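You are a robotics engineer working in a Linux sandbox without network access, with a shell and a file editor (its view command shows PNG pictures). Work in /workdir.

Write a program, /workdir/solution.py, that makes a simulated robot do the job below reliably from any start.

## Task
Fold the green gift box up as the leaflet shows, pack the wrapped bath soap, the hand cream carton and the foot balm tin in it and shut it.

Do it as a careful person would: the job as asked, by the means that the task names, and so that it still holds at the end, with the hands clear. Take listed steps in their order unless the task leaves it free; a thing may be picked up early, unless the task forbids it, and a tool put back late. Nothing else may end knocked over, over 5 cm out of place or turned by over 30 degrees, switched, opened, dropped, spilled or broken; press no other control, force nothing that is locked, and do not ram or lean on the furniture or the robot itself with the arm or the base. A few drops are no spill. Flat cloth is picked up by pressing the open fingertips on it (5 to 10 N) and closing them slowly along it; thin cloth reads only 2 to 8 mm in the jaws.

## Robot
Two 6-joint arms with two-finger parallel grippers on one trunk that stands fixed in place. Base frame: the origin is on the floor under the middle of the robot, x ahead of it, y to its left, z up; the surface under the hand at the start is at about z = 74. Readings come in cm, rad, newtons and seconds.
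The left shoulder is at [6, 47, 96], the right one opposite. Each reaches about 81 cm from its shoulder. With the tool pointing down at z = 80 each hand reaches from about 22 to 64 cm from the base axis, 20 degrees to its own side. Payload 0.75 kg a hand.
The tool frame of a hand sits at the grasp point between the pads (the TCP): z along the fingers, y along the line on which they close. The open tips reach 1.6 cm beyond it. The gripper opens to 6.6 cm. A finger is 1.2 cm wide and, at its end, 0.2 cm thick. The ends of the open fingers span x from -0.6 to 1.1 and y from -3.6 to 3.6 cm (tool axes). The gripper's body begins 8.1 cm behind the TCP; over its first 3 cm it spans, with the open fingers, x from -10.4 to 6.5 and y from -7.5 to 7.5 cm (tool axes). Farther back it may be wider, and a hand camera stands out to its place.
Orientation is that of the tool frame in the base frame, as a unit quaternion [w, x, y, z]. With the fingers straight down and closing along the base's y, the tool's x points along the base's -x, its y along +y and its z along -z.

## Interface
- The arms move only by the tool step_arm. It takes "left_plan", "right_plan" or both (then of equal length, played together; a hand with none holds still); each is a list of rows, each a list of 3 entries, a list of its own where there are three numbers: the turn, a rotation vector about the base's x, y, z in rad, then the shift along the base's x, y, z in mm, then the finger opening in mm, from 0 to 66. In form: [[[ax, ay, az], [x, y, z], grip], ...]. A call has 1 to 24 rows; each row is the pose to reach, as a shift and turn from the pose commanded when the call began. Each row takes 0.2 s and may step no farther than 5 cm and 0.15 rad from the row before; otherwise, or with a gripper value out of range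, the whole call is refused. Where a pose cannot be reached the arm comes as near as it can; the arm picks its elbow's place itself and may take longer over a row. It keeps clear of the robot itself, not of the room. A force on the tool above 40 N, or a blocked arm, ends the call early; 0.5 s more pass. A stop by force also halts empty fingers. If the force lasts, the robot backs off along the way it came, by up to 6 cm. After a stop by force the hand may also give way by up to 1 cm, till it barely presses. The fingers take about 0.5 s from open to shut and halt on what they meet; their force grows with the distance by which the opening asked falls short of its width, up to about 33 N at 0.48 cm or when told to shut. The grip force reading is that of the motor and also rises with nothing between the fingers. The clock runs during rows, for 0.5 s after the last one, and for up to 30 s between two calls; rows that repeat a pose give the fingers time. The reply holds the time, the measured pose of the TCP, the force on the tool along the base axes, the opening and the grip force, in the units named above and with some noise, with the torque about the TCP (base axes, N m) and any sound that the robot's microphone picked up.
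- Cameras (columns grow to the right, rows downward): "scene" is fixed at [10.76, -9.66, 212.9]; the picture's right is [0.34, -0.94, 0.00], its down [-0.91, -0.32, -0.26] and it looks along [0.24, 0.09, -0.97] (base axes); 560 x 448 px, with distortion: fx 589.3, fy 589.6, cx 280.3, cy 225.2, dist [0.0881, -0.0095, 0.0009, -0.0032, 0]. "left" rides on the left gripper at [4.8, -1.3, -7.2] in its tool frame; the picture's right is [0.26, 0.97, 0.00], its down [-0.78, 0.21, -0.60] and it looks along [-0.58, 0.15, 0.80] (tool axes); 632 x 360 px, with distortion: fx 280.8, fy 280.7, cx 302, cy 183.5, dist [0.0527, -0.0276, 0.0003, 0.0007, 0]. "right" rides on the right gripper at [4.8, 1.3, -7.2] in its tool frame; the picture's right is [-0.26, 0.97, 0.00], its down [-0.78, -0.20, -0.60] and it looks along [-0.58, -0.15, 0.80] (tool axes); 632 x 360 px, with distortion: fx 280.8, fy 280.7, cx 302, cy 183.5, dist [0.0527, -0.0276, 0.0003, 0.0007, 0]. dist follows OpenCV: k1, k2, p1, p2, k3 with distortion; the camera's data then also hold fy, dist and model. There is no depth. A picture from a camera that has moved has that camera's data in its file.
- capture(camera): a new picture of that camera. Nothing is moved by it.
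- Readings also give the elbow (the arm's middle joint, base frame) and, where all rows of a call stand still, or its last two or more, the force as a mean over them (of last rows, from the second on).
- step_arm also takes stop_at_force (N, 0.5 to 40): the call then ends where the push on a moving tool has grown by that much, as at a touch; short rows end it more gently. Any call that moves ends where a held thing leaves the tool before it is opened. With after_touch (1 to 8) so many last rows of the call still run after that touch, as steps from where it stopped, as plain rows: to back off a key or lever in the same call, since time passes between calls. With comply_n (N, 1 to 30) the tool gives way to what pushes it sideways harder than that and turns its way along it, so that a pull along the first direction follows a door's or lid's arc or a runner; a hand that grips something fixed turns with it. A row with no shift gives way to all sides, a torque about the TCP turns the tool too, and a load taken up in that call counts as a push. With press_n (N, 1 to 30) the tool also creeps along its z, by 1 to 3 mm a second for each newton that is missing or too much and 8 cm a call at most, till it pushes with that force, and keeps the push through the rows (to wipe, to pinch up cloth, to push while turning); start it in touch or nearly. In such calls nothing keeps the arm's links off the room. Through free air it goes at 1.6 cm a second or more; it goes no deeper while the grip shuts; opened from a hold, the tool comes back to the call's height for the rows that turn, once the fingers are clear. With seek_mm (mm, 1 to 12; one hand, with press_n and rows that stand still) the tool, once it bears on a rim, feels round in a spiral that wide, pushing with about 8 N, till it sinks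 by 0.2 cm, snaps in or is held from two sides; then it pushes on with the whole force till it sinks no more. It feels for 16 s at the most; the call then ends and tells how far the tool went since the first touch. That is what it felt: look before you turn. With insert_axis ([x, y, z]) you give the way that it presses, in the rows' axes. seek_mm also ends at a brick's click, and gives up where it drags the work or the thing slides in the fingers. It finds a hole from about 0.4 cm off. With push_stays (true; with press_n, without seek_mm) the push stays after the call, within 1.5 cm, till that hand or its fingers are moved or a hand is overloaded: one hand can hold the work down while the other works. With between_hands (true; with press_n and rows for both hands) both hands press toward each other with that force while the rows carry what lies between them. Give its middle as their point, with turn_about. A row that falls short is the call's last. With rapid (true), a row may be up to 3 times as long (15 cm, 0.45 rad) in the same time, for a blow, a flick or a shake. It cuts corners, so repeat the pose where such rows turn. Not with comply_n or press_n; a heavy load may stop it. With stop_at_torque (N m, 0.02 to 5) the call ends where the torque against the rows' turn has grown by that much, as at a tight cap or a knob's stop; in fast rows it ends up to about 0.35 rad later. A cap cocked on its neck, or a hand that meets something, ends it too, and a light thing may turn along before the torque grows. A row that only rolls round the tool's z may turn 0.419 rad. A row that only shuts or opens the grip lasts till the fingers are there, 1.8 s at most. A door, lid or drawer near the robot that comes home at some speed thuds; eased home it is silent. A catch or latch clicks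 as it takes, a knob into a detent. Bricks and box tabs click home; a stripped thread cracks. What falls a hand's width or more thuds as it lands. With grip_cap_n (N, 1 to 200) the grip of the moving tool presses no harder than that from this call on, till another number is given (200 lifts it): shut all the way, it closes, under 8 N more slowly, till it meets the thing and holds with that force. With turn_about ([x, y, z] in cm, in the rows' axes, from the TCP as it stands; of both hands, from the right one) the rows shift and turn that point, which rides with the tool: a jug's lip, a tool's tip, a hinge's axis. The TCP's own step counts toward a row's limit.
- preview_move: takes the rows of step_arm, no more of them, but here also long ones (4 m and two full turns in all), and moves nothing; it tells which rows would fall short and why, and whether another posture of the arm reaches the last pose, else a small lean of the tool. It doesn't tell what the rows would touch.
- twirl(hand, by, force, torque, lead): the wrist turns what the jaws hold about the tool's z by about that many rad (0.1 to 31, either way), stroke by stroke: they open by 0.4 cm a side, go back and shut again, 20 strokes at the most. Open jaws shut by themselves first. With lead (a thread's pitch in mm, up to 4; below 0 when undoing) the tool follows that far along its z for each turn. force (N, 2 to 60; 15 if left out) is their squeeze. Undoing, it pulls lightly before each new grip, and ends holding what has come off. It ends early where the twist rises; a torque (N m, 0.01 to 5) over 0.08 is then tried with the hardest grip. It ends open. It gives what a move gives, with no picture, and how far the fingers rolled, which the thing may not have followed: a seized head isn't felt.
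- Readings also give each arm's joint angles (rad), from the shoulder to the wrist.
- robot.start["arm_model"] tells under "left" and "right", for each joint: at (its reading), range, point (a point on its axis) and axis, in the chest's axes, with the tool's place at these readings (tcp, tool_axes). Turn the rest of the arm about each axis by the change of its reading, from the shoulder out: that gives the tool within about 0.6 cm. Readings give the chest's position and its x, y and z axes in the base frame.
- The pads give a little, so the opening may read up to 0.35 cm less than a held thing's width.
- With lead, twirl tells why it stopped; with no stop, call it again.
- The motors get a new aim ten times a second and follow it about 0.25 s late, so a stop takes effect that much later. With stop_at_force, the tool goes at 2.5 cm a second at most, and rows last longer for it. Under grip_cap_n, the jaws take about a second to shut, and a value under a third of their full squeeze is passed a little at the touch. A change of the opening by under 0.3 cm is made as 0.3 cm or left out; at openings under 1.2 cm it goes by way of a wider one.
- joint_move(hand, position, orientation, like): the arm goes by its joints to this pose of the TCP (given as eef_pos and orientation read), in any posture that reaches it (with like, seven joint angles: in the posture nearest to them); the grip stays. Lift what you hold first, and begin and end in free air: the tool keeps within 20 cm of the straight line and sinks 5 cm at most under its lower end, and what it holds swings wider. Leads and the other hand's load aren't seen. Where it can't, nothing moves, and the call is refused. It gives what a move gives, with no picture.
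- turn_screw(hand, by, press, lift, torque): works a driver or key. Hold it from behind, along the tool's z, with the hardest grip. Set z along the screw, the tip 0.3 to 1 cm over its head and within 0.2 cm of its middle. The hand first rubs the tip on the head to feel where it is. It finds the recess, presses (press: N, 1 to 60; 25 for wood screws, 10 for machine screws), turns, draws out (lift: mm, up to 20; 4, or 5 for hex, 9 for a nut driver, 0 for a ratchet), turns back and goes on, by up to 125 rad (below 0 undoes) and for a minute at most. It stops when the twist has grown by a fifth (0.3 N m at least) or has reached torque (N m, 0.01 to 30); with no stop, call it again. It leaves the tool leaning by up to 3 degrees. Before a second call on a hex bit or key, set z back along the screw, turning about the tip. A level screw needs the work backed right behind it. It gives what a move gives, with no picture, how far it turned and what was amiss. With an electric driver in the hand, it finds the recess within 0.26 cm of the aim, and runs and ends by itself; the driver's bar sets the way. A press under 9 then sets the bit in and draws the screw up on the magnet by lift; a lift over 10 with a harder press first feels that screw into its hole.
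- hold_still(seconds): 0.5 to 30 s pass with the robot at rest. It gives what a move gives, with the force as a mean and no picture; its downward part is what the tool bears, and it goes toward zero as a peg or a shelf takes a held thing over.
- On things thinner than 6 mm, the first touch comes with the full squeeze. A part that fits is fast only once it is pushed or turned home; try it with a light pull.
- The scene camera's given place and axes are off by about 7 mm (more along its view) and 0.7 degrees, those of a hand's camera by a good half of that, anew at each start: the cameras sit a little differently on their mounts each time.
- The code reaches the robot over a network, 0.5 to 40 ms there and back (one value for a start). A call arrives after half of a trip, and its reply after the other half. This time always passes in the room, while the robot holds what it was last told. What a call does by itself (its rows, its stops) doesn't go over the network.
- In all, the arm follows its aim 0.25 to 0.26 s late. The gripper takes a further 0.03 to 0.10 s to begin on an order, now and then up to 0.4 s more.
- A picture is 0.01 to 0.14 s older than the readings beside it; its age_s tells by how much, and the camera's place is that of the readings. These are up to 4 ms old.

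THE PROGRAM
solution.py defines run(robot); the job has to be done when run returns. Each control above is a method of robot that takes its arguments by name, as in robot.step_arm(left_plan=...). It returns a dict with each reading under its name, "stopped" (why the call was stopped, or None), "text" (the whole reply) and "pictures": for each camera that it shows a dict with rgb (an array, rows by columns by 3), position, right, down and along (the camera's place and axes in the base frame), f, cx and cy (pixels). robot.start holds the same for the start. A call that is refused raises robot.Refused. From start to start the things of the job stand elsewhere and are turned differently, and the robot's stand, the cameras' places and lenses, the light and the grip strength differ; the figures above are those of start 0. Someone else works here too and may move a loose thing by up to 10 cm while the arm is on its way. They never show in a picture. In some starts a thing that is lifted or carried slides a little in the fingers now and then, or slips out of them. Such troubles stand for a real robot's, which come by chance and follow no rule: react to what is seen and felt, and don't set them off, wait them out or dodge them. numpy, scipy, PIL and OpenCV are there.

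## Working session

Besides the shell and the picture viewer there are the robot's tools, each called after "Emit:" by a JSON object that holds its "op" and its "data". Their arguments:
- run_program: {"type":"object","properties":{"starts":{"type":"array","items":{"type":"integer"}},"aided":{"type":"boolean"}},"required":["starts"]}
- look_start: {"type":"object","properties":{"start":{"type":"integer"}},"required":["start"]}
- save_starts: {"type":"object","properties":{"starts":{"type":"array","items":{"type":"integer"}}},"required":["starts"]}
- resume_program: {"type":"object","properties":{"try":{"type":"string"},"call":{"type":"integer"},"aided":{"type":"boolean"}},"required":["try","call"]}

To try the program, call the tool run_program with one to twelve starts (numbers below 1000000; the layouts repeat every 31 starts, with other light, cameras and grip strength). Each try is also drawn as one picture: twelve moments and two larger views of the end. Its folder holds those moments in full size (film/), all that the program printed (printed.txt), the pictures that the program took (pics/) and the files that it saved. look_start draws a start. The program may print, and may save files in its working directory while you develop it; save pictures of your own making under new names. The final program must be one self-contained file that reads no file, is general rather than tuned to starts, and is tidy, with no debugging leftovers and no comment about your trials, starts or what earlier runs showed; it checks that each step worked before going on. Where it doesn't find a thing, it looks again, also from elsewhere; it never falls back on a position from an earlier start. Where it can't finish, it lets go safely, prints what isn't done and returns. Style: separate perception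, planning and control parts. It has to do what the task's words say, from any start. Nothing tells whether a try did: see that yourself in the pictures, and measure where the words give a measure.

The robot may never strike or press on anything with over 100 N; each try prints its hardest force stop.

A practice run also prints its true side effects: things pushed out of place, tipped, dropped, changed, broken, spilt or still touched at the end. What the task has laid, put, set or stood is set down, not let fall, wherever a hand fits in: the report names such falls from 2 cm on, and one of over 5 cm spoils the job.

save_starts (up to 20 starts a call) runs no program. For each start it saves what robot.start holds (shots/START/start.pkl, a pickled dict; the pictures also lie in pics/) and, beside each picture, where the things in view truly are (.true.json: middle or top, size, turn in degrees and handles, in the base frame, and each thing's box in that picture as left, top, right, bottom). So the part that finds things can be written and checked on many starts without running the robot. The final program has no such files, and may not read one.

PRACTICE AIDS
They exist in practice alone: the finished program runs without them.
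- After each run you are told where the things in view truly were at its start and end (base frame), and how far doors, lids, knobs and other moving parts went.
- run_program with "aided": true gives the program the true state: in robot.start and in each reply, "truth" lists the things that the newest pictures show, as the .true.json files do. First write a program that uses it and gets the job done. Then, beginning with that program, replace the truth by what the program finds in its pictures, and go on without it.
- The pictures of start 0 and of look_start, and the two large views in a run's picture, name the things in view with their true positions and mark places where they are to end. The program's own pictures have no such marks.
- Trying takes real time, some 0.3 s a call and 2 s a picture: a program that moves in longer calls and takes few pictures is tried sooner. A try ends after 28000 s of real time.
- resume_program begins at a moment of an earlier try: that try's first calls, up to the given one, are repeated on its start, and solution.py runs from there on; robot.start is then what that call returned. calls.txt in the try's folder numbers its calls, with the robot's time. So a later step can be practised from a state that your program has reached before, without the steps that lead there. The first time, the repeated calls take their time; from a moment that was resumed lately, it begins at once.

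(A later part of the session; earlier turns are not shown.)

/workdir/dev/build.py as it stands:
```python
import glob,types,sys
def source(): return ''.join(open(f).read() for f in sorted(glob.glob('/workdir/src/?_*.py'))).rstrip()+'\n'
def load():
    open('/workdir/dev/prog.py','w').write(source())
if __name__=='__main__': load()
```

```bash
cd /workdir && wc -l src/*.py dev/wrap.py dev/build.py && cat solution.py && cat src/a_head.py src/b_model.py
```

```text
    90 src/a_head.py
   256 src/b_model.py
   422 src/c_see.py
   476 src/d_plan.py
   178 src/e_control.py
   272 src/f_skills.py
   367 src/g_job.py
    91 dev/wrap.py
     5 dev/build.py
  2157 total
import sys; sys.path.insert(0,'/workdir/dev')
from wrap import *
def run(robot): main(robot,stop=4)
"""Fold the green gift box, pack the three goods in it and shut it.

The parts, in order: geometry, models (arms, box, goods), perception, planning,
control, skills and the job.  Lengths are in cm, angles in degrees, joint angles
and rotation vectors in rad, finger openings in mm and forces in N.

The box's own axes: the origin is under the middle of its floor, +y points to the
lid, -y to the front wall, z up.  A hinge reads 0 when flat and 90 when folded.
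"""
import itertools
import re
from collections import namedtuple

import cv2
import numpy as np
from scipy.ndimage import gaussian_filter, map_coordinates
from scipy.optimize import least_squares
from scipy.spatial import cKDTree
from scipy.spatial.transform import Rotation


class Trouble(Exception):
    """A step could not be done."""


class Setback(Trouble):
    """A step went wrong, but may be tried again."""


# ---------------------------------------------------------------- geometry

X, Y, UP = np.eye(3)
ZERO = np.zeros(3)
FLAT = np.array([1., 1., 0.])
DOWN = np.diag([-1., 1., -1.])
TABLE = 74.


def sin(deg):
    return np.sin(np.radians(deg))


def cos(deg):
    return np.cos(np.radians(deg))


def norm(v):
    return np.linalg.norm(v, axis=-1)


def unit(v):
    return np.asarray(v, float) / norm(v)


def wrap(deg, period=360):
    return (deg + period / 2) % period - period / 2


def spin(axis, rad):
    """Rotation matrix (or a stack of them) about a unit axis."""
    x, y, z = axis
    cross = np.array([[0, -z, y], [z, 0, -x], [-y, x, 0]])
    rad = np.asarray(rad, float)[..., None, None]
    return np.eye(3) + np.sin(rad) * cross + (1 - np.cos(rad)) * (cross @ cross)


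def turn(axis, deg):
    return spin(axis, np.radians(deg))


def from_rotvec(w):
    return spin(w / (norm(w) + 1e-12), norm(w))


def to_rotvec(R):
    return Rotation.from_matrix(R).as_rotvec()


def lean(towards, deg):
    """The direction that points down and by `deg` towards a level direction."""
    return unit(towards) * sin(deg) - UP * cos(deg)


def tool_axes(fingers, closing):
    """The tool frame with its fingers and its closing line along these directions."""
    z = unit(fingers)
    y = unit(closing - z * (closing @ z))
    return np.c_[np.cross(y, z), y, z]


# ---------------------------------------------------------------- models

HANDS = ('left', 'right')
OTHER = {'left': 'right', 'right': 'left'}
MIRROR = {'left': -1, 'right': 1}
SHOULDER = {'left': np.array([6., 47., 96.]), 'right': np.array([6., -47., 96.])}
UPPER_ARM, ELBOW_OFFSET, FOREARM, HAND_LENGTH = np.hypot(30, 6), np.arctan2(6, 30), 30., 20.
JOINT_LOW = np.array([-3.054, -1.815, ELBOW_OFFSET + 0.15, -3.054, 0.15, -3.054])
JOINT_HIGH = np.array([3.054, 1.222, 3.107, 3.054, 2.155, 3.054])
SAG = np.radians([0, -1.5, -0.42, 0, -0.1, 0])
STAND_FRONT, STAND_TOP = 17.4, 88.


def forward(hand, q):
    """Place and axes of the tool at these joint angles."""
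    m = MIRROR[hand]
    base = spin(UP, m * q[0])
    forearm = base @ spin(Y, q[1] + q[2])
    R = forearm @ spin(UP, m * q[3]) @ spin(Y, q[4]) @ spin(UP, m * q[5])
    elbow = SHOULDER[hand] + (base @ spin(Y, q[1] + ELBOW_OFFSET))[:, 2] * UPPER_ARM
    return elbow + forearm[:, 2] * FOREARM + R[:, 2] * HAND_LENGTH, R


def inverse(hand, p, R):
    """Joint angles for a pose or a stack of poses; out of reach, the elbow is straight."""
    m = MIRROR[hand]
    wrist = p - R[..., 2] * HAND_LENGTH - SHOULDER[hand]
    span = norm(wrist)
    base = np.arctan2(wrist[..., 1], wrist[..., 0])
    tilt = np.arctan2(norm(wrist[..., :2]), wrist[..., 2])

    def corner(a, b):
        return np.arccos(np.clip((a * a + span * span - b * b) / (2 * a * span), -1, 1))

    upper, fore = tilt - corner(UPPER_ARM, FOREARM), tilt + corner(FOREARM, UPPER_ARM)
    M = np.swapaxes(spin(UP, base) @ spin(Y, fore), -1, -2) @ R
    return np.stack([m * base, upper - ELBOW_OFFSET, fore - upper + ELBOW_OFFSET,
                     m * np.arctan2(M[..., 1, 2], M[..., 0, 2]),
                     np.arccos(np.clip(M[..., 2, 2], -1, 1)),
                     m * np.arctan2(M[..., 2, 1], -M[..., 2, 0])], -1)


def jacobian(hand, q, point=ZERO):
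    """How a point of the tool shifts, and the tool turns, with each joint."""
    p, R = forward(hand, q)
    moved = [forward(hand, q + step) for step in np.eye(6) * 1e-5]
    return np.array([np.r_[a - p + (B - R) @ point, (B @ R.T)[(2, 0, 1), (1, 2, 0)]] for a, B in moved]).T / 1e-5


def fingertip(side=0, gap=0):
    """The end of one finger's pad (side +1 or -1), or the point between both, in tool axes."""
    return np.array([0.33, side * gap / 20, 1.6])


TIPS = fingertip()


def hand_balls(hand, gap):
    """Balls (x, y, z, radius in tool axes) that cover a hand; the first six are its fingers."""
    balls = [(x, side * (gap / 20 + y), z, r) for side in (-1, 1)
             for x, y, z, r in ((0.3, 0.3, 0.6, 0.9), (0, 0.9, -1.9, 1.7), (-0.2, 1.6, -5, 2.8))]
    balls += [(-0.2, y, -8.5, 2.4) for y in (-5.8, -2, 2, 5.8)]
    balls += [(-8.7, 0, -11.6, 3.5), (-4.5, 0, -12, 2), (4.9, 1.3 * MIRROR[hand], -8.2, 1.7),
              (-0.6, 0, -12, 3.6), (-0.6, 0, -16, 3.6), (0, 0, -20.5, 3.4)]
    return np.array(balls)


def arm_balls(hand, p, R, gap):
    """Middles and radii of balls that cover the hand and the forearm, for one pose or a stack."""
    balls, q = hand_balls(hand, gap), inverse(hand, p, R)
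    middles = p[..., None, :] + balls[:, :3] @ np.swapaxes(R, -1, -2)
    forearm = (spin(UP, MIRROR[hand] * q[..., 0]) @ spin(Y, q[..., 1] + q[..., 2]))[..., 2]
    back = np.array([4.5, 9, 14, 20, 28])[:, None]
    middles = np.concatenate([middles, (p - R[..., 2] * HAND_LENGTH)[..., None, :]
                              - back * forearm[..., None, :]], -2)
    return middles, np.r_[balls[:, 3], [3.2] * len(back)]


CARD = 0.28
Panel = namedtuple('Panel', 'parent crease outward outline')


def cut_blank():
    """The panels of the flat blank, each with its crease and its anticlockwise outline."""
    def band(x0, y0, x1, y1):
        return [(x0, y0), (x1, y1), (-x1, y1), (-x0, y0)]

    ear = [(10, 8.32), (14.75, 8.32), (14.75, 12.4), (13.75, 14.2), (10, 14.2)]
    wing = [(9.15, 14.5), (11, 15.3), (12, 16.6), (13.55, 19.5), (13.55, 28.1), (9.15, 29.7)]
    side = [(9.65, -8.32), (14.95, -8.32), (14.95, 8.32), (9.65, 8.32)]
    panels = {
        'floor': (None, (0, 0), (0, 0), band(9.65, -8.65, 9.65, 8.65)),
        'front wall': ('floor', (0, -8.65), (0, -1), band(9.65, -13.96, 9.65, -8.65)),
        'wall top': ('front wall', (0, -13.96), (0, -1), band(9.2, -14.63, 9.2, -13.96)),
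        'inner wall': ('wall top', (0, -14.63), (0, -1), band(8.75, -19.7, 9.15, -14.63)),
        'back wall': ('floor', (0, 8.65), (0, 1), band(9.65, 8.65, 9.65, 13.96)),
        'lid': ('back wall', (0, 13.96), (0, 1), band(9.15, 13.96, 9.15, 30.28)),
        'lid flap': ('lid', (0, 30.28), (0, 1), band(8.6, 30.28, 7.35, 34.87))}
    for name, sx in (('left', -1), ('right', 1)):
        def mirrored(points, sy=1):
            return [(sx * x, sy * y) for x, y in points][::sx * sy]
        panels[f'{name} side'] = ('floor', (sx * 9.65, 0), (sx, 0), mirrored(side))
        panels[f'{name} lid wing'] = ('lid', (sx * 9.15, 23.8), (sx, 0), mirrored(wing))
        for end, sy in (('front', -1), ('back', 1)):
            panels[f'{name} {end} ear'] = (f'{name} side', (sx * 12.3, sy * 8.32), (0, sy),
                                           mirrored(ear, sy))
    return {name: Panel(parent, np.r_[crease, 0.], np.r_[outward, 0.], np.pad(outline, ((0, 0), (0, 1))))
            for name, (parent, crease, outward, outline) in panels.items()}


def cut_rims(panels):
    """For each panel the short pieces of its cut (not creased) edge, as strips of four corners."""
    rims = {}
    for name, panel in panels.items():
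        creases = [p for p in panels.values() if p.parent and (p is panel or p.parent == name)]
        strips = []
        for a, b in zip(panel.outline, np.roll(panel.outline, -1, 0)):
            if any(abs((a - c.crease) @ c.outward) + abs((b - c.crease) @ c.outward) < 0.01 for c in creases):
                continue
            ends = np.linspace(a, b, int(norm(b - a) / 1.5) + 2)
            half = UP * CARD / 2
            strips += [(c - half, d - half, d + half, c + half) for c, d in zip(ends, ends[1:])]
        rims[name] = np.array(strips).reshape(-1, 4, 3)
    return rims


PANELS = cut_blank()
RIMS = cut_rims(PANELS)


class Placed:
    """Something that stands on the table at x, y, turned by yaw."""

    def __init__(self, x, y, yaw):
        self.pose = np.array([x, y, yaw], float)
        self.origin, self.R = np.array([x, y, TABLE]), turn(UP, yaw)

    def to_base(self, points):
        return self.origin + np.asarray(points, float) @ self.R.T

    def to_local(self, points):
        return (points - self.origin) @ self.R

    def at(self, x, y, z=0.):
        return self.to_base([x, y, z])


class Box(Placed):
    """The gift box: where it stands and how far each hinge is folded."""

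    def __init__(self, x=0., y=0., yaw=0., angles=None):
        super().__init__(x, y, yaw)
        self.angles = {**dict.fromkeys(PANELS, 0.), **(angles or {})}
        self.frames = {'floor': (self.R, self.at(0, 0, CARD / 2))}
        for name, panel in list(PANELS.items())[1:]:
            R, t = self.frames[panel.parent]
            fold = turn((panel.outward[1], -panel.outward[0], 0), self.angles[name])
            self.frames[name] = (R @ fold, t + R @ (panel.crease - fold @ panel.crease))

    def moved(self, pose):
        return Box(*pose, self.angles)

    def folded(self, angles):
        return Box(*self.pose, {**self.angles, **angles})

    def on(self, name, points):
        """Where points of a panel, given as on the flat blank, now are."""
        R, t = self.frames[name]
        return t + np.asarray(points, float) @ R.T

    def cloud(self):
        """Points spread over all panels."""
        points = []
        for name, panel in PANELS.items():
            ring = np.vstack([np.linspace(a, b, int(norm(b - a) / 2.5) + 1, endpoint=False)
                              for a, b in zip(panel.outline, np.roll(panel.outline, -1, 0))])
            middle = ring.mean(0)
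            shares = np.linspace(1, 0, int(np.ptp(ring, axis=0)[:2].min() / 5) + 1, endpoint=False)
            points += [self.on(name, middle + (ring - middle) * share) for share in shares]
        return np.vstack(points)

    def solids(self):
        """Convex pieces for drawing, each as its two faces."""
        return [self.on(name, [panel.outline - UP * CARD / 2, panel.outline + UP * CARD / 2])
                for name, panel in PANELS.items()]

    def rims(self):
        return np.concatenate([self.on(name, rim) for name, rim in RIMS.items()])

    def rims_in_sight(self, eye):
        """Which cut edges face this point with no panel in between."""
        rims = self.rims()
        out = np.cross(rims[:, 1] - rims[:, 0], rims[:, 3] - rims[:, 0])
        spots = rims.mean(1) + 0.05 * out / norm(out)[:, None]
        seen = ((eye - spots) * out).sum(1) > 0
        for name, panel in PANELS.items():
            R, t = self.frames[name]
            a, b = (spots - t) @ R, (eye - t) @ R
            share = a[:, 2] / (a[:, 2] - b[2] + 1e-9)
            hit = a + share[:, None] * (b - a)
            inward = np.cross(UP, np.roll(panel.outline, -1, 0) - panel.outline)
            inside = (hit @ inward.T > (panel.outline * inward).sum(1) - 0.1 * norm(inward)).all(1)
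            seen &= ~(inside & (share > 0) & (share < 1) & (np.abs(a[:, 2]) > CARD / 2))
        return seen


GOOD_HEIGHT = 2.2
GOOD_SIZES = {'soap': (7.5, 4.8), 'tin': (5.4, 5.4), 'carton': (10., 2.8)}


class Good(Placed):
    """One of the things to pack; its length lies along its own x."""

    def __init__(self, name, x, y, yaw):
        super().__init__(x, y, yaw)
        self.name, (self.length, self.width) = name, GOOD_SIZES[name]

    def moved(self, pose):
        return Good(self.name, *pose)

    def ring(self, z, scale=1.):
        if self.name == 'tin':
            shape = np.c_[cos(np.arange(0, 360, 20)), sin(np.arange(0, 360, 20))]
        else:
            shape = np.array([(1, -1), (1, -0.5), (1, 0), (1, 1), (0.5, 1), (0, 1), (-0.5, 1)], float)
            shape = np.vstack([shape, -shape])
        return self.to_base(np.c_[shape * (self.length, self.width) * scale / 2, np.full(len(shape), z)])

    def cloud(self):
        return np.vstack([self.ring(GOOD_HEIGHT), self.at(0, 0, GOOD_HEIGHT)])

    def solids(self):
        """What shows the good's colour: all of it, but only the label of the tin."""
        if self.name == 'tin':
            return [np.array([self.ring(GOOD_HEIGHT, 0.87)] * 2)]
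        return [np.array([self.ring(0), self.ring(GOOD_HEIGHT)])]


class Leaflet(Placed):
    """The leaflet on its stand; the origin is the middle of its foot, its own x points behind it."""
    WIDTH, HEIGHT, DEPTH, SLOPE = 42., 26.5, 19.3, 0.47

    def moved(self, pose):
        return Leaflet(*pose)

    def solids(self):
        sheet = self.to_base([(z * self.SLOPE, side * self.WIDTH / 2, z)
                              for side, z in ((-1, 0), (1, 0), (1, self.HEIGHT), (-1, self.HEIGHT))])
        return [np.array([sheet, sheet])]

    def distance(self, points):
        x, y, z = np.moveaxis(self.to_local(points), -1, 0)
        front = (z * self.SLOPE - x) / np.hypot(1, self.SLOPE)
        return np.max([front, x - self.DEPTH, np.abs(y) - self.WIDTH / 2, z - self.HEIGHT], axis=0)
```

```bash
cd /workdir && cat src/c_see.py
```

```text
# ---------------------------------------------------------------- perception

NO_RIMS = np.zeros((0, 4, 3))
CARD_COLOUR = np.array([0.283, 0.42, 0.297])
LEFT_MOUNT = (np.array([4.83, -1.28, -7.2]),
              np.array([[0.2563, -0.7757, -0.5768], [0.9666, 0.2057, 0.1528], [0.0002, -0.5967, 0.8025]]))
MOUNTS = {'left': LEFT_MOUNT,
          'right': (LEFT_MOUNT[0] * [1, -1, 1], LEFT_MOUNT[1] * np.outer([1, -1, 1], [-1, 1, 1]))}


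def doubt(cm, deg):
    """Standard deviations of a pose's shift and rotation vector."""
    return np.r_[[cm] * 3, [np.radians(deg)] * 3]


def colour_gains(pictures):
    """Channel gains that give the card its known colour, or None if no card shows."""
    rgb = np.vstack([p['rgb'][::3, ::3].reshape(-1, 3) for p in pictures]).astype(float)
    card = rgb[(rgb[:, 1] - rgb[:, 0] > 0.085 * (rgb.sum(1) + 15)) & (rgb[:, 1] > 60)]
    if len(card) < 100:
        return None
    return CARD_COLOUR / np.median(card / card.sum(1, keepdims=True), axis=0)


class View:
    """An undistorted picture, the colours of its pixels and the camera that took it.

    `error` is a small move of the camera about `pivot` that a fit may find, and `doubt`
    says how large it is expected to be.  A hand camera's pivot is the tool's point.
    """

    def __init__(self, picture, gains, position, axes, pivot=None, shrink=1):
        K = np.array([[picture['f'], 0, picture['cx']], [0, picture['fy'], picture['cy']], [0, 0, 1.]])
        rgb = cv2.undistort(np.asarray(picture['rgb']), K, np.array(picture['dist'], float))
        rgb = cv2.resize(rgb.astype(np.float32), None, fx=1 / shrink, fy=1 / shrink, interpolation=cv2.INTER_AREA)
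        self.focus, self.centre = np.diag(K)[:2] / shrink, (K[:2, 2] + 0.5) / shrink - 0.5
        self.position, self.axes = position, axes
        self.pivot = position if pivot is None else pivot
        self.error, self.doubt = np.zeros(6), np.zeros(6)
        red, green, blue = np.moveaxis(cv2.GaussianBlur(rgb, (0, 0), 0.5) * np.float32(gains), -1, 0)
        self.light = red + green + blue + 15
        self.green = (green - red) / self.light
        self.yellow = (red + green - 2 * blue) / 2 / self.light
        self.vivid = 0.476 * self.green + 0.879 * self.yellow
        self.free = np.ones(self.light.shape, np.float32)

    def camera(self, error=None):
        error = self.error if error is None else error
        R = from_rotvec(error[3:])
        return self.pivot + error[:3] + R @ (self.position - self.pivot), R @ self.axes

    def project(self, points, error=None):
        position, axes = self.camera(error)
        local = (points - position) @ axes
        return local[..., :2] / np.maximum(local[..., 2:], 0.3) * self.focus + self.centre

    def on_level(self, pixels, z=TABLE):
        """Where the rays of these pixels meet a level plane."""
        position, axes = self.camera()
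        flat = (np.asarray(pixels, float) - self.centre) / self.focus
        rays = np.concatenate([flat, np.ones_like(flat[..., :1])], -1) @ axes.T
        return position + rays * (z - position[2]) / np.minimum(rays[..., 2:], -0.05)

    def hide_fingers(self, R, gap):
        """Leave out what the fingers cover, since they mirror the colours around them."""
        finger = np.array([(-0.3, -0.1, 1.7), (0.95, -0.1, 1.7), (0.95, 0.35, 1.7), (-0.3, 0.35, 1.7),
                           (-1.6, 0, -1.9), (1.6, 0, -1.4), (1.6, 1.6, -1.4), (-1.6, 2, -1.9),
                           (-3.2, 0, -5), (-3.2, 5, -5), (2.6, 4.5, -4.5), (2.2, 0, -4.5)])
        for side in (-1, 1):
            points = self.pivot + ((finger + Y * gap / 20) * (1, side, 1)) @ R.T
            cv2.fillConvexPoly(self.free, cv2.convexHull(self.project(points).astype(np.int32)), 0)

    def hide(self, thing):
        self.free *= self.draw(thing.solids(), NO_RIMS, None, (0, 0, *self.light.shape[::-1])) < 0

    def card_evidence(self):
        """Per pixel: +1 for green card to -1 for table or cut edge, and how much that counts."""
        return (np.clip((self.green - 0.005) / 0.09, -1, 1),
                np.clip((self.vivid - 0.06) / 0.025, 0, 1) * np.clip(self.light / 30 - 2, 0, 1) * self.free)

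    def wood(self):
        return (self.green < -0.055) & (self.vivid > 0.07) & (self.light > 130)

    def draw(self, solids, rims, error, window):
        """The picture these pieces would give within a window: +1 on them, -1 beside them."""
        fine, (x0, y0, x1, y1) = 3, window
        position, axes = self.camera(error)
        canvas = np.zeros(((y1 - y0) * fine, (x1 - x0) * fine), np.uint8)

        def pixels(local):
            spots = local[..., :2] / local[..., 2:] * self.focus + self.centre - (x0, y0)
            return np.round(((spots + 0.5) * fine - 0.5) * 8).astype(np.int32)

        for solid in solids:
            a = (solid - position) @ axes
            if a[..., 2].min() < 1:
                b = np.roll(a, 1, axis=1)
                cut = (a[..., 2] < 1) != (b[..., 2] < 1)
                share = (1 - a[cut][:, 2:]) / (b[cut] - a[cut])[:, 2:]
                a = np.vstack([a[a[..., 2] >= 1], a[cut] + share * (b[cut] - a[cut])])
            if a.size:
                cv2.fillConvexPoly(canvas, cv2.convexHull(pixels(a.reshape(-1, 3))), 255, shift=3)
        local = (rims - position) @ axes
        cv2.fillPoly(canvas, list(pixels(local[local[..., 2].min(1) > 1])), 0, shift=3)
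        return cv2.resize(canvas, (x1 - x0, y1 - y0), interpolation=cv2.INTER_AREA).astype(np.float32) / 127.5 - 1


class Match:
    """Compares drawings of one thing with the evidence in one view."""

    def __init__(self, view, evidence, thing, border):
        self.view = view
        points = np.vstack([solid.reshape(-1, 3) for solid in thing.solids()])
        spots, size = view.project(points), np.array(view.light.shape[::-1])
        x0, y0 = np.clip(spots.min(0) - border, 0, size - 8).astype(int)
        x1, y1 = np.clip(spots.max(0) + border, (x0 + 8, y0 + 8), size).astype(int)
        self.window = (x0, y0, x1, y1)
        self.seen, self.weight = (layer[y0:y1, x0:x1].astype(np.float32) for layer in evidence)
        self.range = np.percentile(norm(points - view.position), 20)

    def sight(self, thing):
        return thing.rims_in_sight(self.view.camera()[0]) if isinstance(thing, Box) else None

    def residual(self, thing, sight, error=None, blur=0.7):
        rims = NO_RIMS if sight is None else thing.rims()[sight]
        drawn = cv2.GaussianBlur(self.view.draw(thing.solids(), rims, error, self.window), (0, 0), 0.7)
        misfit = (drawn - self.seen) * self.weight
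        if blur >= 2:
            misfit = cv2.resize(misfit, None, fx=1 / blur, fy=1 / blur, interpolation=cv2.INTER_AREA)
        return cv2.GaussianBlur(misfit, (0, 0), 1.2 if blur >= 2 else blur).ravel()

    def cost(self, thing):
        return float(np.square(self.residual(thing, self.sight(thing))).sum())


def wrong_share(matches, thing):
    """The share of the thing's area on which drawings and pictures disagree; 1 if it is hardly seen."""
    areas = [(m.weight * (m.seen > 0)).sum() for m in matches]
    shares = [(np.abs(m.residual(thing, m.sight(thing))) > 1.2).sum() / area
              for m, area in zip(matches, areas) if area > 40]
    return np.mean(shares) if shares else 1.


def align(matches, build, spread, lever, blurs):
    """Fit the numbers x of a thing `build(x)`, and the views' errors, to the pictures.

    x starts from zero with standard deviations `spread`; a unit of x moves the thing's
    edges by about `lever` cm.  Returns x and the information matrix of the whole fit.
    """
    count = len(spread)
    sigma = np.concatenate([spread] + [np.maximum(m.view.doubt, 1e-7) for m in matches])
    x = np.concatenate([np.zeros(count)] + [m.view.error for m in matches])
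    for blur in blurs:
        information, pull = np.diag(sigma ** -2.), -x / sigma ** 2 * (sigma > 1e-6)
        thing = build(x[:count])
        for i, match in enumerate(matches):
            own = np.arange(6) + count + 6 * i
            columns = [k for k in [*range(count), *own] if sigma[k] > 1e-6]
            sight, step = match.sight(thing), 0.6 * max(blur, 1) * match.range / match.view.focus[0]
            levers = np.r_[lever, np.tile([1, 1, 1] + [match.range] * 3, len(matches))]

            def residual(k=0, by=0.):
                z = x + by * (np.arange(len(x)) == k)
                return match.residual(build(z[:count]) if by and k < count else thing, sight, z[own], blur)

            J = np.array([(residual(k, step / levers[k]) - residual(k, -step / levers[k])) * levers[k] / 2 / step
                          for k in columns], float)
            information[np.ix_(columns, columns)] += 0.15 * J @ J.T
            pull[columns] -= 0.15 * J @ residual()
        x = x + np.linalg.solve(information, pull)
        for i, match in enumerate(matches):
            match.view.error = x[count + 6 * i:count + 6 * i + 6]
    return x[:count], information


def fit_pose(matches, thing, cm, deg, blurs):
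    x, _ = align(matches, lambda x: thing.moved(thing.pose + x), [cm, cm, deg], [1, 1, 0.2], blurs)
    return thing.moved(thing.pose + x)


def search_box(views, box, yaws):
    """The place and turn, anywhere on the table, at which the box best covers the green."""
    xs, ys = np.arange(-20., 100), np.arange(-80., 100)
    grid = np.stack(np.meshgrid(xs, ys, [TABLE]), -1)[:, :, 0]
    plans = [cv2.remap(np.multiply(*view.card_evidence()).astype(np.float32),
                       view.project(grid).astype(np.float32), None, cv2.INTER_LINEAR) for view in views]
    best = []
    for yaw in yaws:
        cover = 0
        for view, plan in zip(views, plans):
            stamp = np.zeros((101, 101), np.float32)
            for solid in box.moved((*box.pose[:2], yaw)).solids():
                shadow = view.on_level(view.project(solid.reshape(-1, 3)))[:, :2] - box.pose[:2] + 50
                cv2.fillConvexPoly(stamp, cv2.convexHull(np.round(shadow * 8).astype(np.int32)), 1, shift=3)
            cover = cover + cv2.filter2D(plan, -1, stamp, borderType=cv2.BORDER_CONSTANT)
        _, score, _, (column, row) = cv2.minMaxLoc(cover)
        best.append((score, xs[column], ys[row], yaw))
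    return box.moved(max(best)[1:])


def track_box(views, box, hinges, drift):
    """Refit the box after it may have drifted; `hinges` gives the range each named one may be in.

    The first view is the scene camera's.  Also returns the share of the green that does not fit.
    """
    for view in views:
        view.error = np.zeros(6)
    matches = [Match(view, view.card_evidence(), box, 40) for view in views]
    box = fit_pose(matches[:1], box, drift, 3 * drift, (6, 3, 3, 2) if drift > 1 else (3, 2))
    names = list(hinges)
    for name in names * min(len(names), 2):
        tried = [box.folded({name: angle}) for angle in np.arange(*hinges[name], 3.)]
        box = min(tried, key=lambda b: sum(match.cost(b) for match in matches))

    def build(x):
        return Box(*(box.pose + x[:3]), {**box.angles, **{n: box.angles[n] + d for n, d in zip(names, x[3:])}})

    x, _ = align(matches, build, [0.5, 0.5, 1.5] + [6] * len(names), [1, 1, 0.2] + [0.1] * len(names),
                 (4, 3, 2, 2, 1, 1, 0.7))
    return build(x), wrong_share(matches, build(x))


def find_mount(hand, pictures, gap):
    """How a hand camera really sits, from the edges of the fingers in its pictures."""
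    inner, inner_root = np.array([-0.14, -0.05, 1.61]), np.array([-1.38, 0.29, -1.9])
    outer, outer_root = np.array([0.81, 0.23, 1.61]), np.array([1.44, 1.45, -1.4])
    edges = [(inner, inner_root, np.linspace(0.06, 0.95, 10)), (outer, outer_root, np.linspace(0.06, 0.8, 10)),
             (inner, np.array([0.81, -0.04, 1.61]), np.linspace(0.25, 0.75, 4))]
    middle = (inner + inner_root + outer + outer_root) / 4
    spots, ahead, within = np.moveaxis(np.array([
        (np.array([a + (b - a) * t, a + (b - a) * (t + 0.01), middle]) + Y * gap / 20) * (1, side, 1)
        for side in (1, -1) for a, b, shares in edges for t in shares]), 1, 0)
    views = [View(picture, np.ones(3), *MOUNTS[hand]) for picture in pictures]
    lights, view, sigma = [gaussian_filter(v.light / 3, 0.6) for v in views], views[0], doubt(0.35, 0.23)
    for reach in (28, 20, 10, 5, 3, 3):
        pixels = view.project(spots)
        normals = (view.project(ahead) - pixels)[:, ::-1] * (1, -1)
        normals *= (np.sign(((pixels - view.project(within)) * normals).sum(1)) / norm(normals))[:, None]
        steps = np.arange(-reach, reach + 0.01, 0.5)
        lines = pixels[:, None] + steps[:, None] * normals[:, None]
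        found = []
        for light in lights:
            level = map_coordinates(light, [lines[..., 1], lines[..., 0]], order=1, mode='nearest')
            rise = level[:, 2:] - level[:, :-2]
            peak = (rise / (level[:, 1:-1] + 20)).argmax(1)[:, None]
            weight = np.maximum(rise, 0) ** 2 * (np.abs(np.arange(rise.shape[1]) - peak) < 4) + 1e-9
            found.append((weight @ steps[1:-1] / weight.sum(1), np.take_along_axis(rise, peak, 1)[:, 0] > 4))

        def misfit(error):
            shift = ((view.project(spots, error) - pixels) * normals).sum(1)
            return np.concatenate([(shift - edge) * clear * 2 for edge, clear in found] + [error / sigma])

        view.error = least_squares(misfit, view.error, loss='soft_l1', f_scale=2, x_scale=sigma).x
    return view.camera()


def sight_tool(view, R, blank):
    """The tool's pose in the flat blank's axes as one picture gives it, with a weight matrix."""
    view.doubt = doubt(1.5, 5)
    match = Match(view, view.card_evidence(), blank, 80)
    _, information = align([match], lambda x: blank, [], [], (14, 14, 10, 10, 6, 6, 3, 3, 2, 1, 1, 0.7))
    if wrong_share([match], blank) > 0.03:
        return None
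    spread = np.linalg.inv(information) + np.diag(doubt(0.12, 0.25) ** 2)
    return (blank.to_local(view.pivot + view.error[:3]), blank.R.T @ from_rotvec(view.error[3:]) @ R,
            np.linalg.cholesky(np.linalg.inv(spread)).T)


def solve_offsets(sightings, blank):
    """The joints' zero errors and the blank's pose that agree best with all sightings."""
    sigma = np.r_[1.5, 1.5, 1., np.tile(np.radians([4, 2.3, 2.3, 6, 3, 6]), 2)]

    def split(x):
        return Placed(*(blank.pose + x[:3])), {'left': x[3:9], 'right': x[9:]}

    def misfit(x):
        place, offsets = split(x)
        errors = [x / sigma]
        for hand, q, (p_seen, R_seen, weight) in sightings:
            p, R = forward(hand, q + offsets[hand])
            errors.append(weight @ np.r_[p - place.to_base(p_seen), to_rotvec(R @ (place.R @ R_seen).T)])
        return np.concatenate(errors)

    place, offsets = split(least_squares(misfit, np.zeros(15), loss='soft_l1', f_scale=1.5, x_scale=sigma).x)
    return blank.moved(place.pose), offsets


def blobs(mask, closing):
    """The outlines of a mask's patches, the largest first."""
    mask = cv2.morphologyEx(mask.astype(np.uint8), cv2.MORPH_CLOSE, np.ones((closing, closing), np.uint8))
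    return sorted(cv2.findContours(mask, cv2.RETR_EXTERNAL, cv2.CHAIN_APPROX_NONE)[0], key=cv2.contourArea)[::-1]


def filled(view, outline):
    return cv2.fillConvexPoly(np.zeros(view.light.shape, np.float32), cv2.convexHull(outline), 1)


class Tabletop:
    """The part of the table that the scene camera sees, as a convex outline."""

    def __init__(self, view):
        top = cv2.morphologyEx((view.wood() | (view.green > 0.08)).astype(np.uint8), cv2.MORPH_OPEN, np.ones((5, 5)))
        wood = view.wood() & (top > 0)
        corners = [view.on_level(np.argwhere(wood & (filled(view, outline) > 0))[:, ::-1])
                   for outline in blobs(top, 3) if cv2.contourArea(outline) > 2500]
        corners = np.vstack([c for c in corners if len(c) and np.median(c[:, 0]) > 20])[:, :2]
        self.outline = cv2.convexHull(corners.astype(np.float32))[:, 0].astype(float)

    def inside(self, points):
        """How far within the edge points are."""
        along = np.roll(self.outline, -1, 0) - self.outline
        inward = along[:, ::-1] * (-1, 1) / norm(along)[:, None]
        return (points[..., :2] @ inward.T - (self.outline * inward).sum(1)).min(-1)


def pale(view):
    """Pixels that are as light as paper, judged by the table's wood."""
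    paper = 1.2 * np.median(view.light[view.wood()]) if view.wood().any() else 400
    return (view.light > paper) & (np.abs(view.green + 0.015) < 0.04) & (view.yellow < 0.115)


def find_leaflet(views):
    """The pose in which the sheet best covers paper and its margin does not, or None."""
    def patch(across, heights):
        return np.array([(z * Leaflet.SLOPE - (z == 0) * 1.2, y, z) for y in across for z in heights])

    sheet = patch(np.linspace(-20, 20, 13), (1, 2.5, 8, 14, 20, 25))
    margin = np.vstack([patch(np.linspace(-20, 20, 21), (0,)), patch((-22.2, 22.2), np.linspace(1, 25, 12))])
    points, shares = np.vstack([sheet, margin]), np.r_[[1 / len(sheet)] * len(sheet), [-1 / len(margin)] * len(margin)]
    papers = [cv2.morphologyEx(pale(v).astype(np.float32), cv2.MORPH_CLOSE, np.ones((9, 9))) for v in views]
    best, reach = np.array([68., 8., 0.]), np.array([32., 52., 60.])
    for step, blur in ((2.5, 4), (1., 2), (0.4, 1)):
        axes = [np.arange(-r, r + 0.01, s) + b for b, r, s in zip(best, reach, (step, step, 3 * step))]
        poses = np.stack(np.meshgrid(*axes), -1).reshape(-1, 3).astype(np.float32)
        spots = points @ np.swapaxes(turn(UP, poses[:, 2]), 1, 2) + np.c_[poses[:, :2], [TABLE] * len(poses)][:, None]
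        score = 0
        for view, paper in zip(views, papers):
            evidence = cv2.GaussianBlur((paper - view.wood()) * view.free, (0, 0), blur)
            score += cv2.remap(evidence, view.project(spots).astype(np.float32), None, cv2.INTER_LINEAR) @ shares
        best, reach = poses[score.argmax()], 2 * np.array([step, step, 3 * step])
    return Leaflet(*best) if score.max() > 0.6 else None


def good_mask(view, name):
    if name == 'tin':
        return (view.yellow < -0.035) & (view.green > 0.015) & (view.light > 120)
    if name == 'carton':
        return (view.green < -0.055) & (view.vivid < 0.045) & (view.light > 170)
    return pale(view) & (view.yellow > 0.03)


def find_good(view, name, allowed):
    """A good's pose from its colour and outline, or None; `allowed(point)` limits where."""
    mask = good_mask(view, name) & (view.free > 0)
    closing = max(3, int(0.9 * view.focus[0] / (view.position[2] - TABLE)))
    found = []
    for outline in blobs(cv2.morphologyEx(mask.astype(np.uint8), cv2.MORPH_OPEN, np.ones((2, 2))), closing)[:8]:
        top = view.on_level(outline[:, 0], TABLE + GOOD_HEIGHT)[:, :2].astype(np.float32)
        middle, (a, b), yaw = cv2.minAreaRect(top)
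        good = Good(name, *middle, yaw if a > b else yaw + 90)
        if not 0.35 < a * b / good.length / good.width < 3 or not allowed(good.origin):
            continue
        patch = filled(view, outline)
        evidence = (2 * patch - 1, np.maximum(patch, (view.vivid > 0.07) | (name == 'tin')) * view.free)
        match = Match(view, evidence, good, 25)
        good = fit_pose([match], good, 3, 1e-7 if name == 'tin' else 30, (3, 3, 2, 2, 1, 1))
        found.append((wrong_share([match], good), good))
    share, good = min(found, key=lambda f: f[0], default=(1, None))
    return good if share < 0.2 else None


class Eyes:
    """What is known of the cameras; turns their pictures into views."""

    def __init__(self, pictures):
        scene = pictures['scene']
        self.scene = (np.array(scene['position']), np.c_[scene['right'], scene['down'], scene['along']])
        self.mounts, self.gains = dict(MOUNTS), dict.fromkeys(pictures, np.ones(3))
        for camera, picture in pictures.items():
            self.balance(camera, [picture])

    def balance(self, camera, pictures):
        gains = colour_gains(pictures)
        if gains is not None:
            self.gains[camera] = gains

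    def scene_view(self, picture):
        return View(picture, self.gains['scene'], *self.scene)

    def hand_view(self, hand, picture, q, gap):
        (p, R), (position, axes) = forward(hand, q), self.mounts[hand]
        view = View(picture, self.gains[hand], p + R @ position, R @ axes, pivot=p, shrink=2)
        view.hide_fingers(R, gap)
        view.doubt = doubt(0.25, 0.5)
        return view

    def calibrate(self, shots, scene, blank, leaflet):
        """From pictures of the flat blank, find the cameras' places; returns the blank and the joints' errors.

        Each shot is a hand, its joint readings and its picture, taken with open fingers.
        """
        for hand in HANDS:
            pictures = [picture for taker, _, picture in shots if taker == hand]
            self.balance(hand, pictures)
            self.mounts[hand] = find_mount(hand, pictures, 66)
        offsets = dict.fromkeys(HANDS, np.zeros(6))
        for _ in range(3):
            sightings = []
            for hand, q, picture in shots:
                view = self.hand_view(hand, picture, q + offsets[hand], 66)
                view.hide(leaflet)
                sighting = sight_tool(view, forward(hand, q + offsets[hand])[1], blank)
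                sightings += [(hand, q, sighting)] if sighting else []
            blank, offsets = solve_offsets(sightings, blank)
        if min(sum(taker == hand for taker, *_ in sightings) for hand in HANDS) < 3:
            raise Setback('the hand cameras do not show the flat box clearly')
        scene.doubt = doubt(0.8, 0.7)
        align([Match(scene, scene.card_evidence(), blank, 40)], lambda x: blank, [], [], (6, 6, 3, 3, 2, 1, 1, 0.7))
        self.scene = scene.camera()
        return blank, offsets
```

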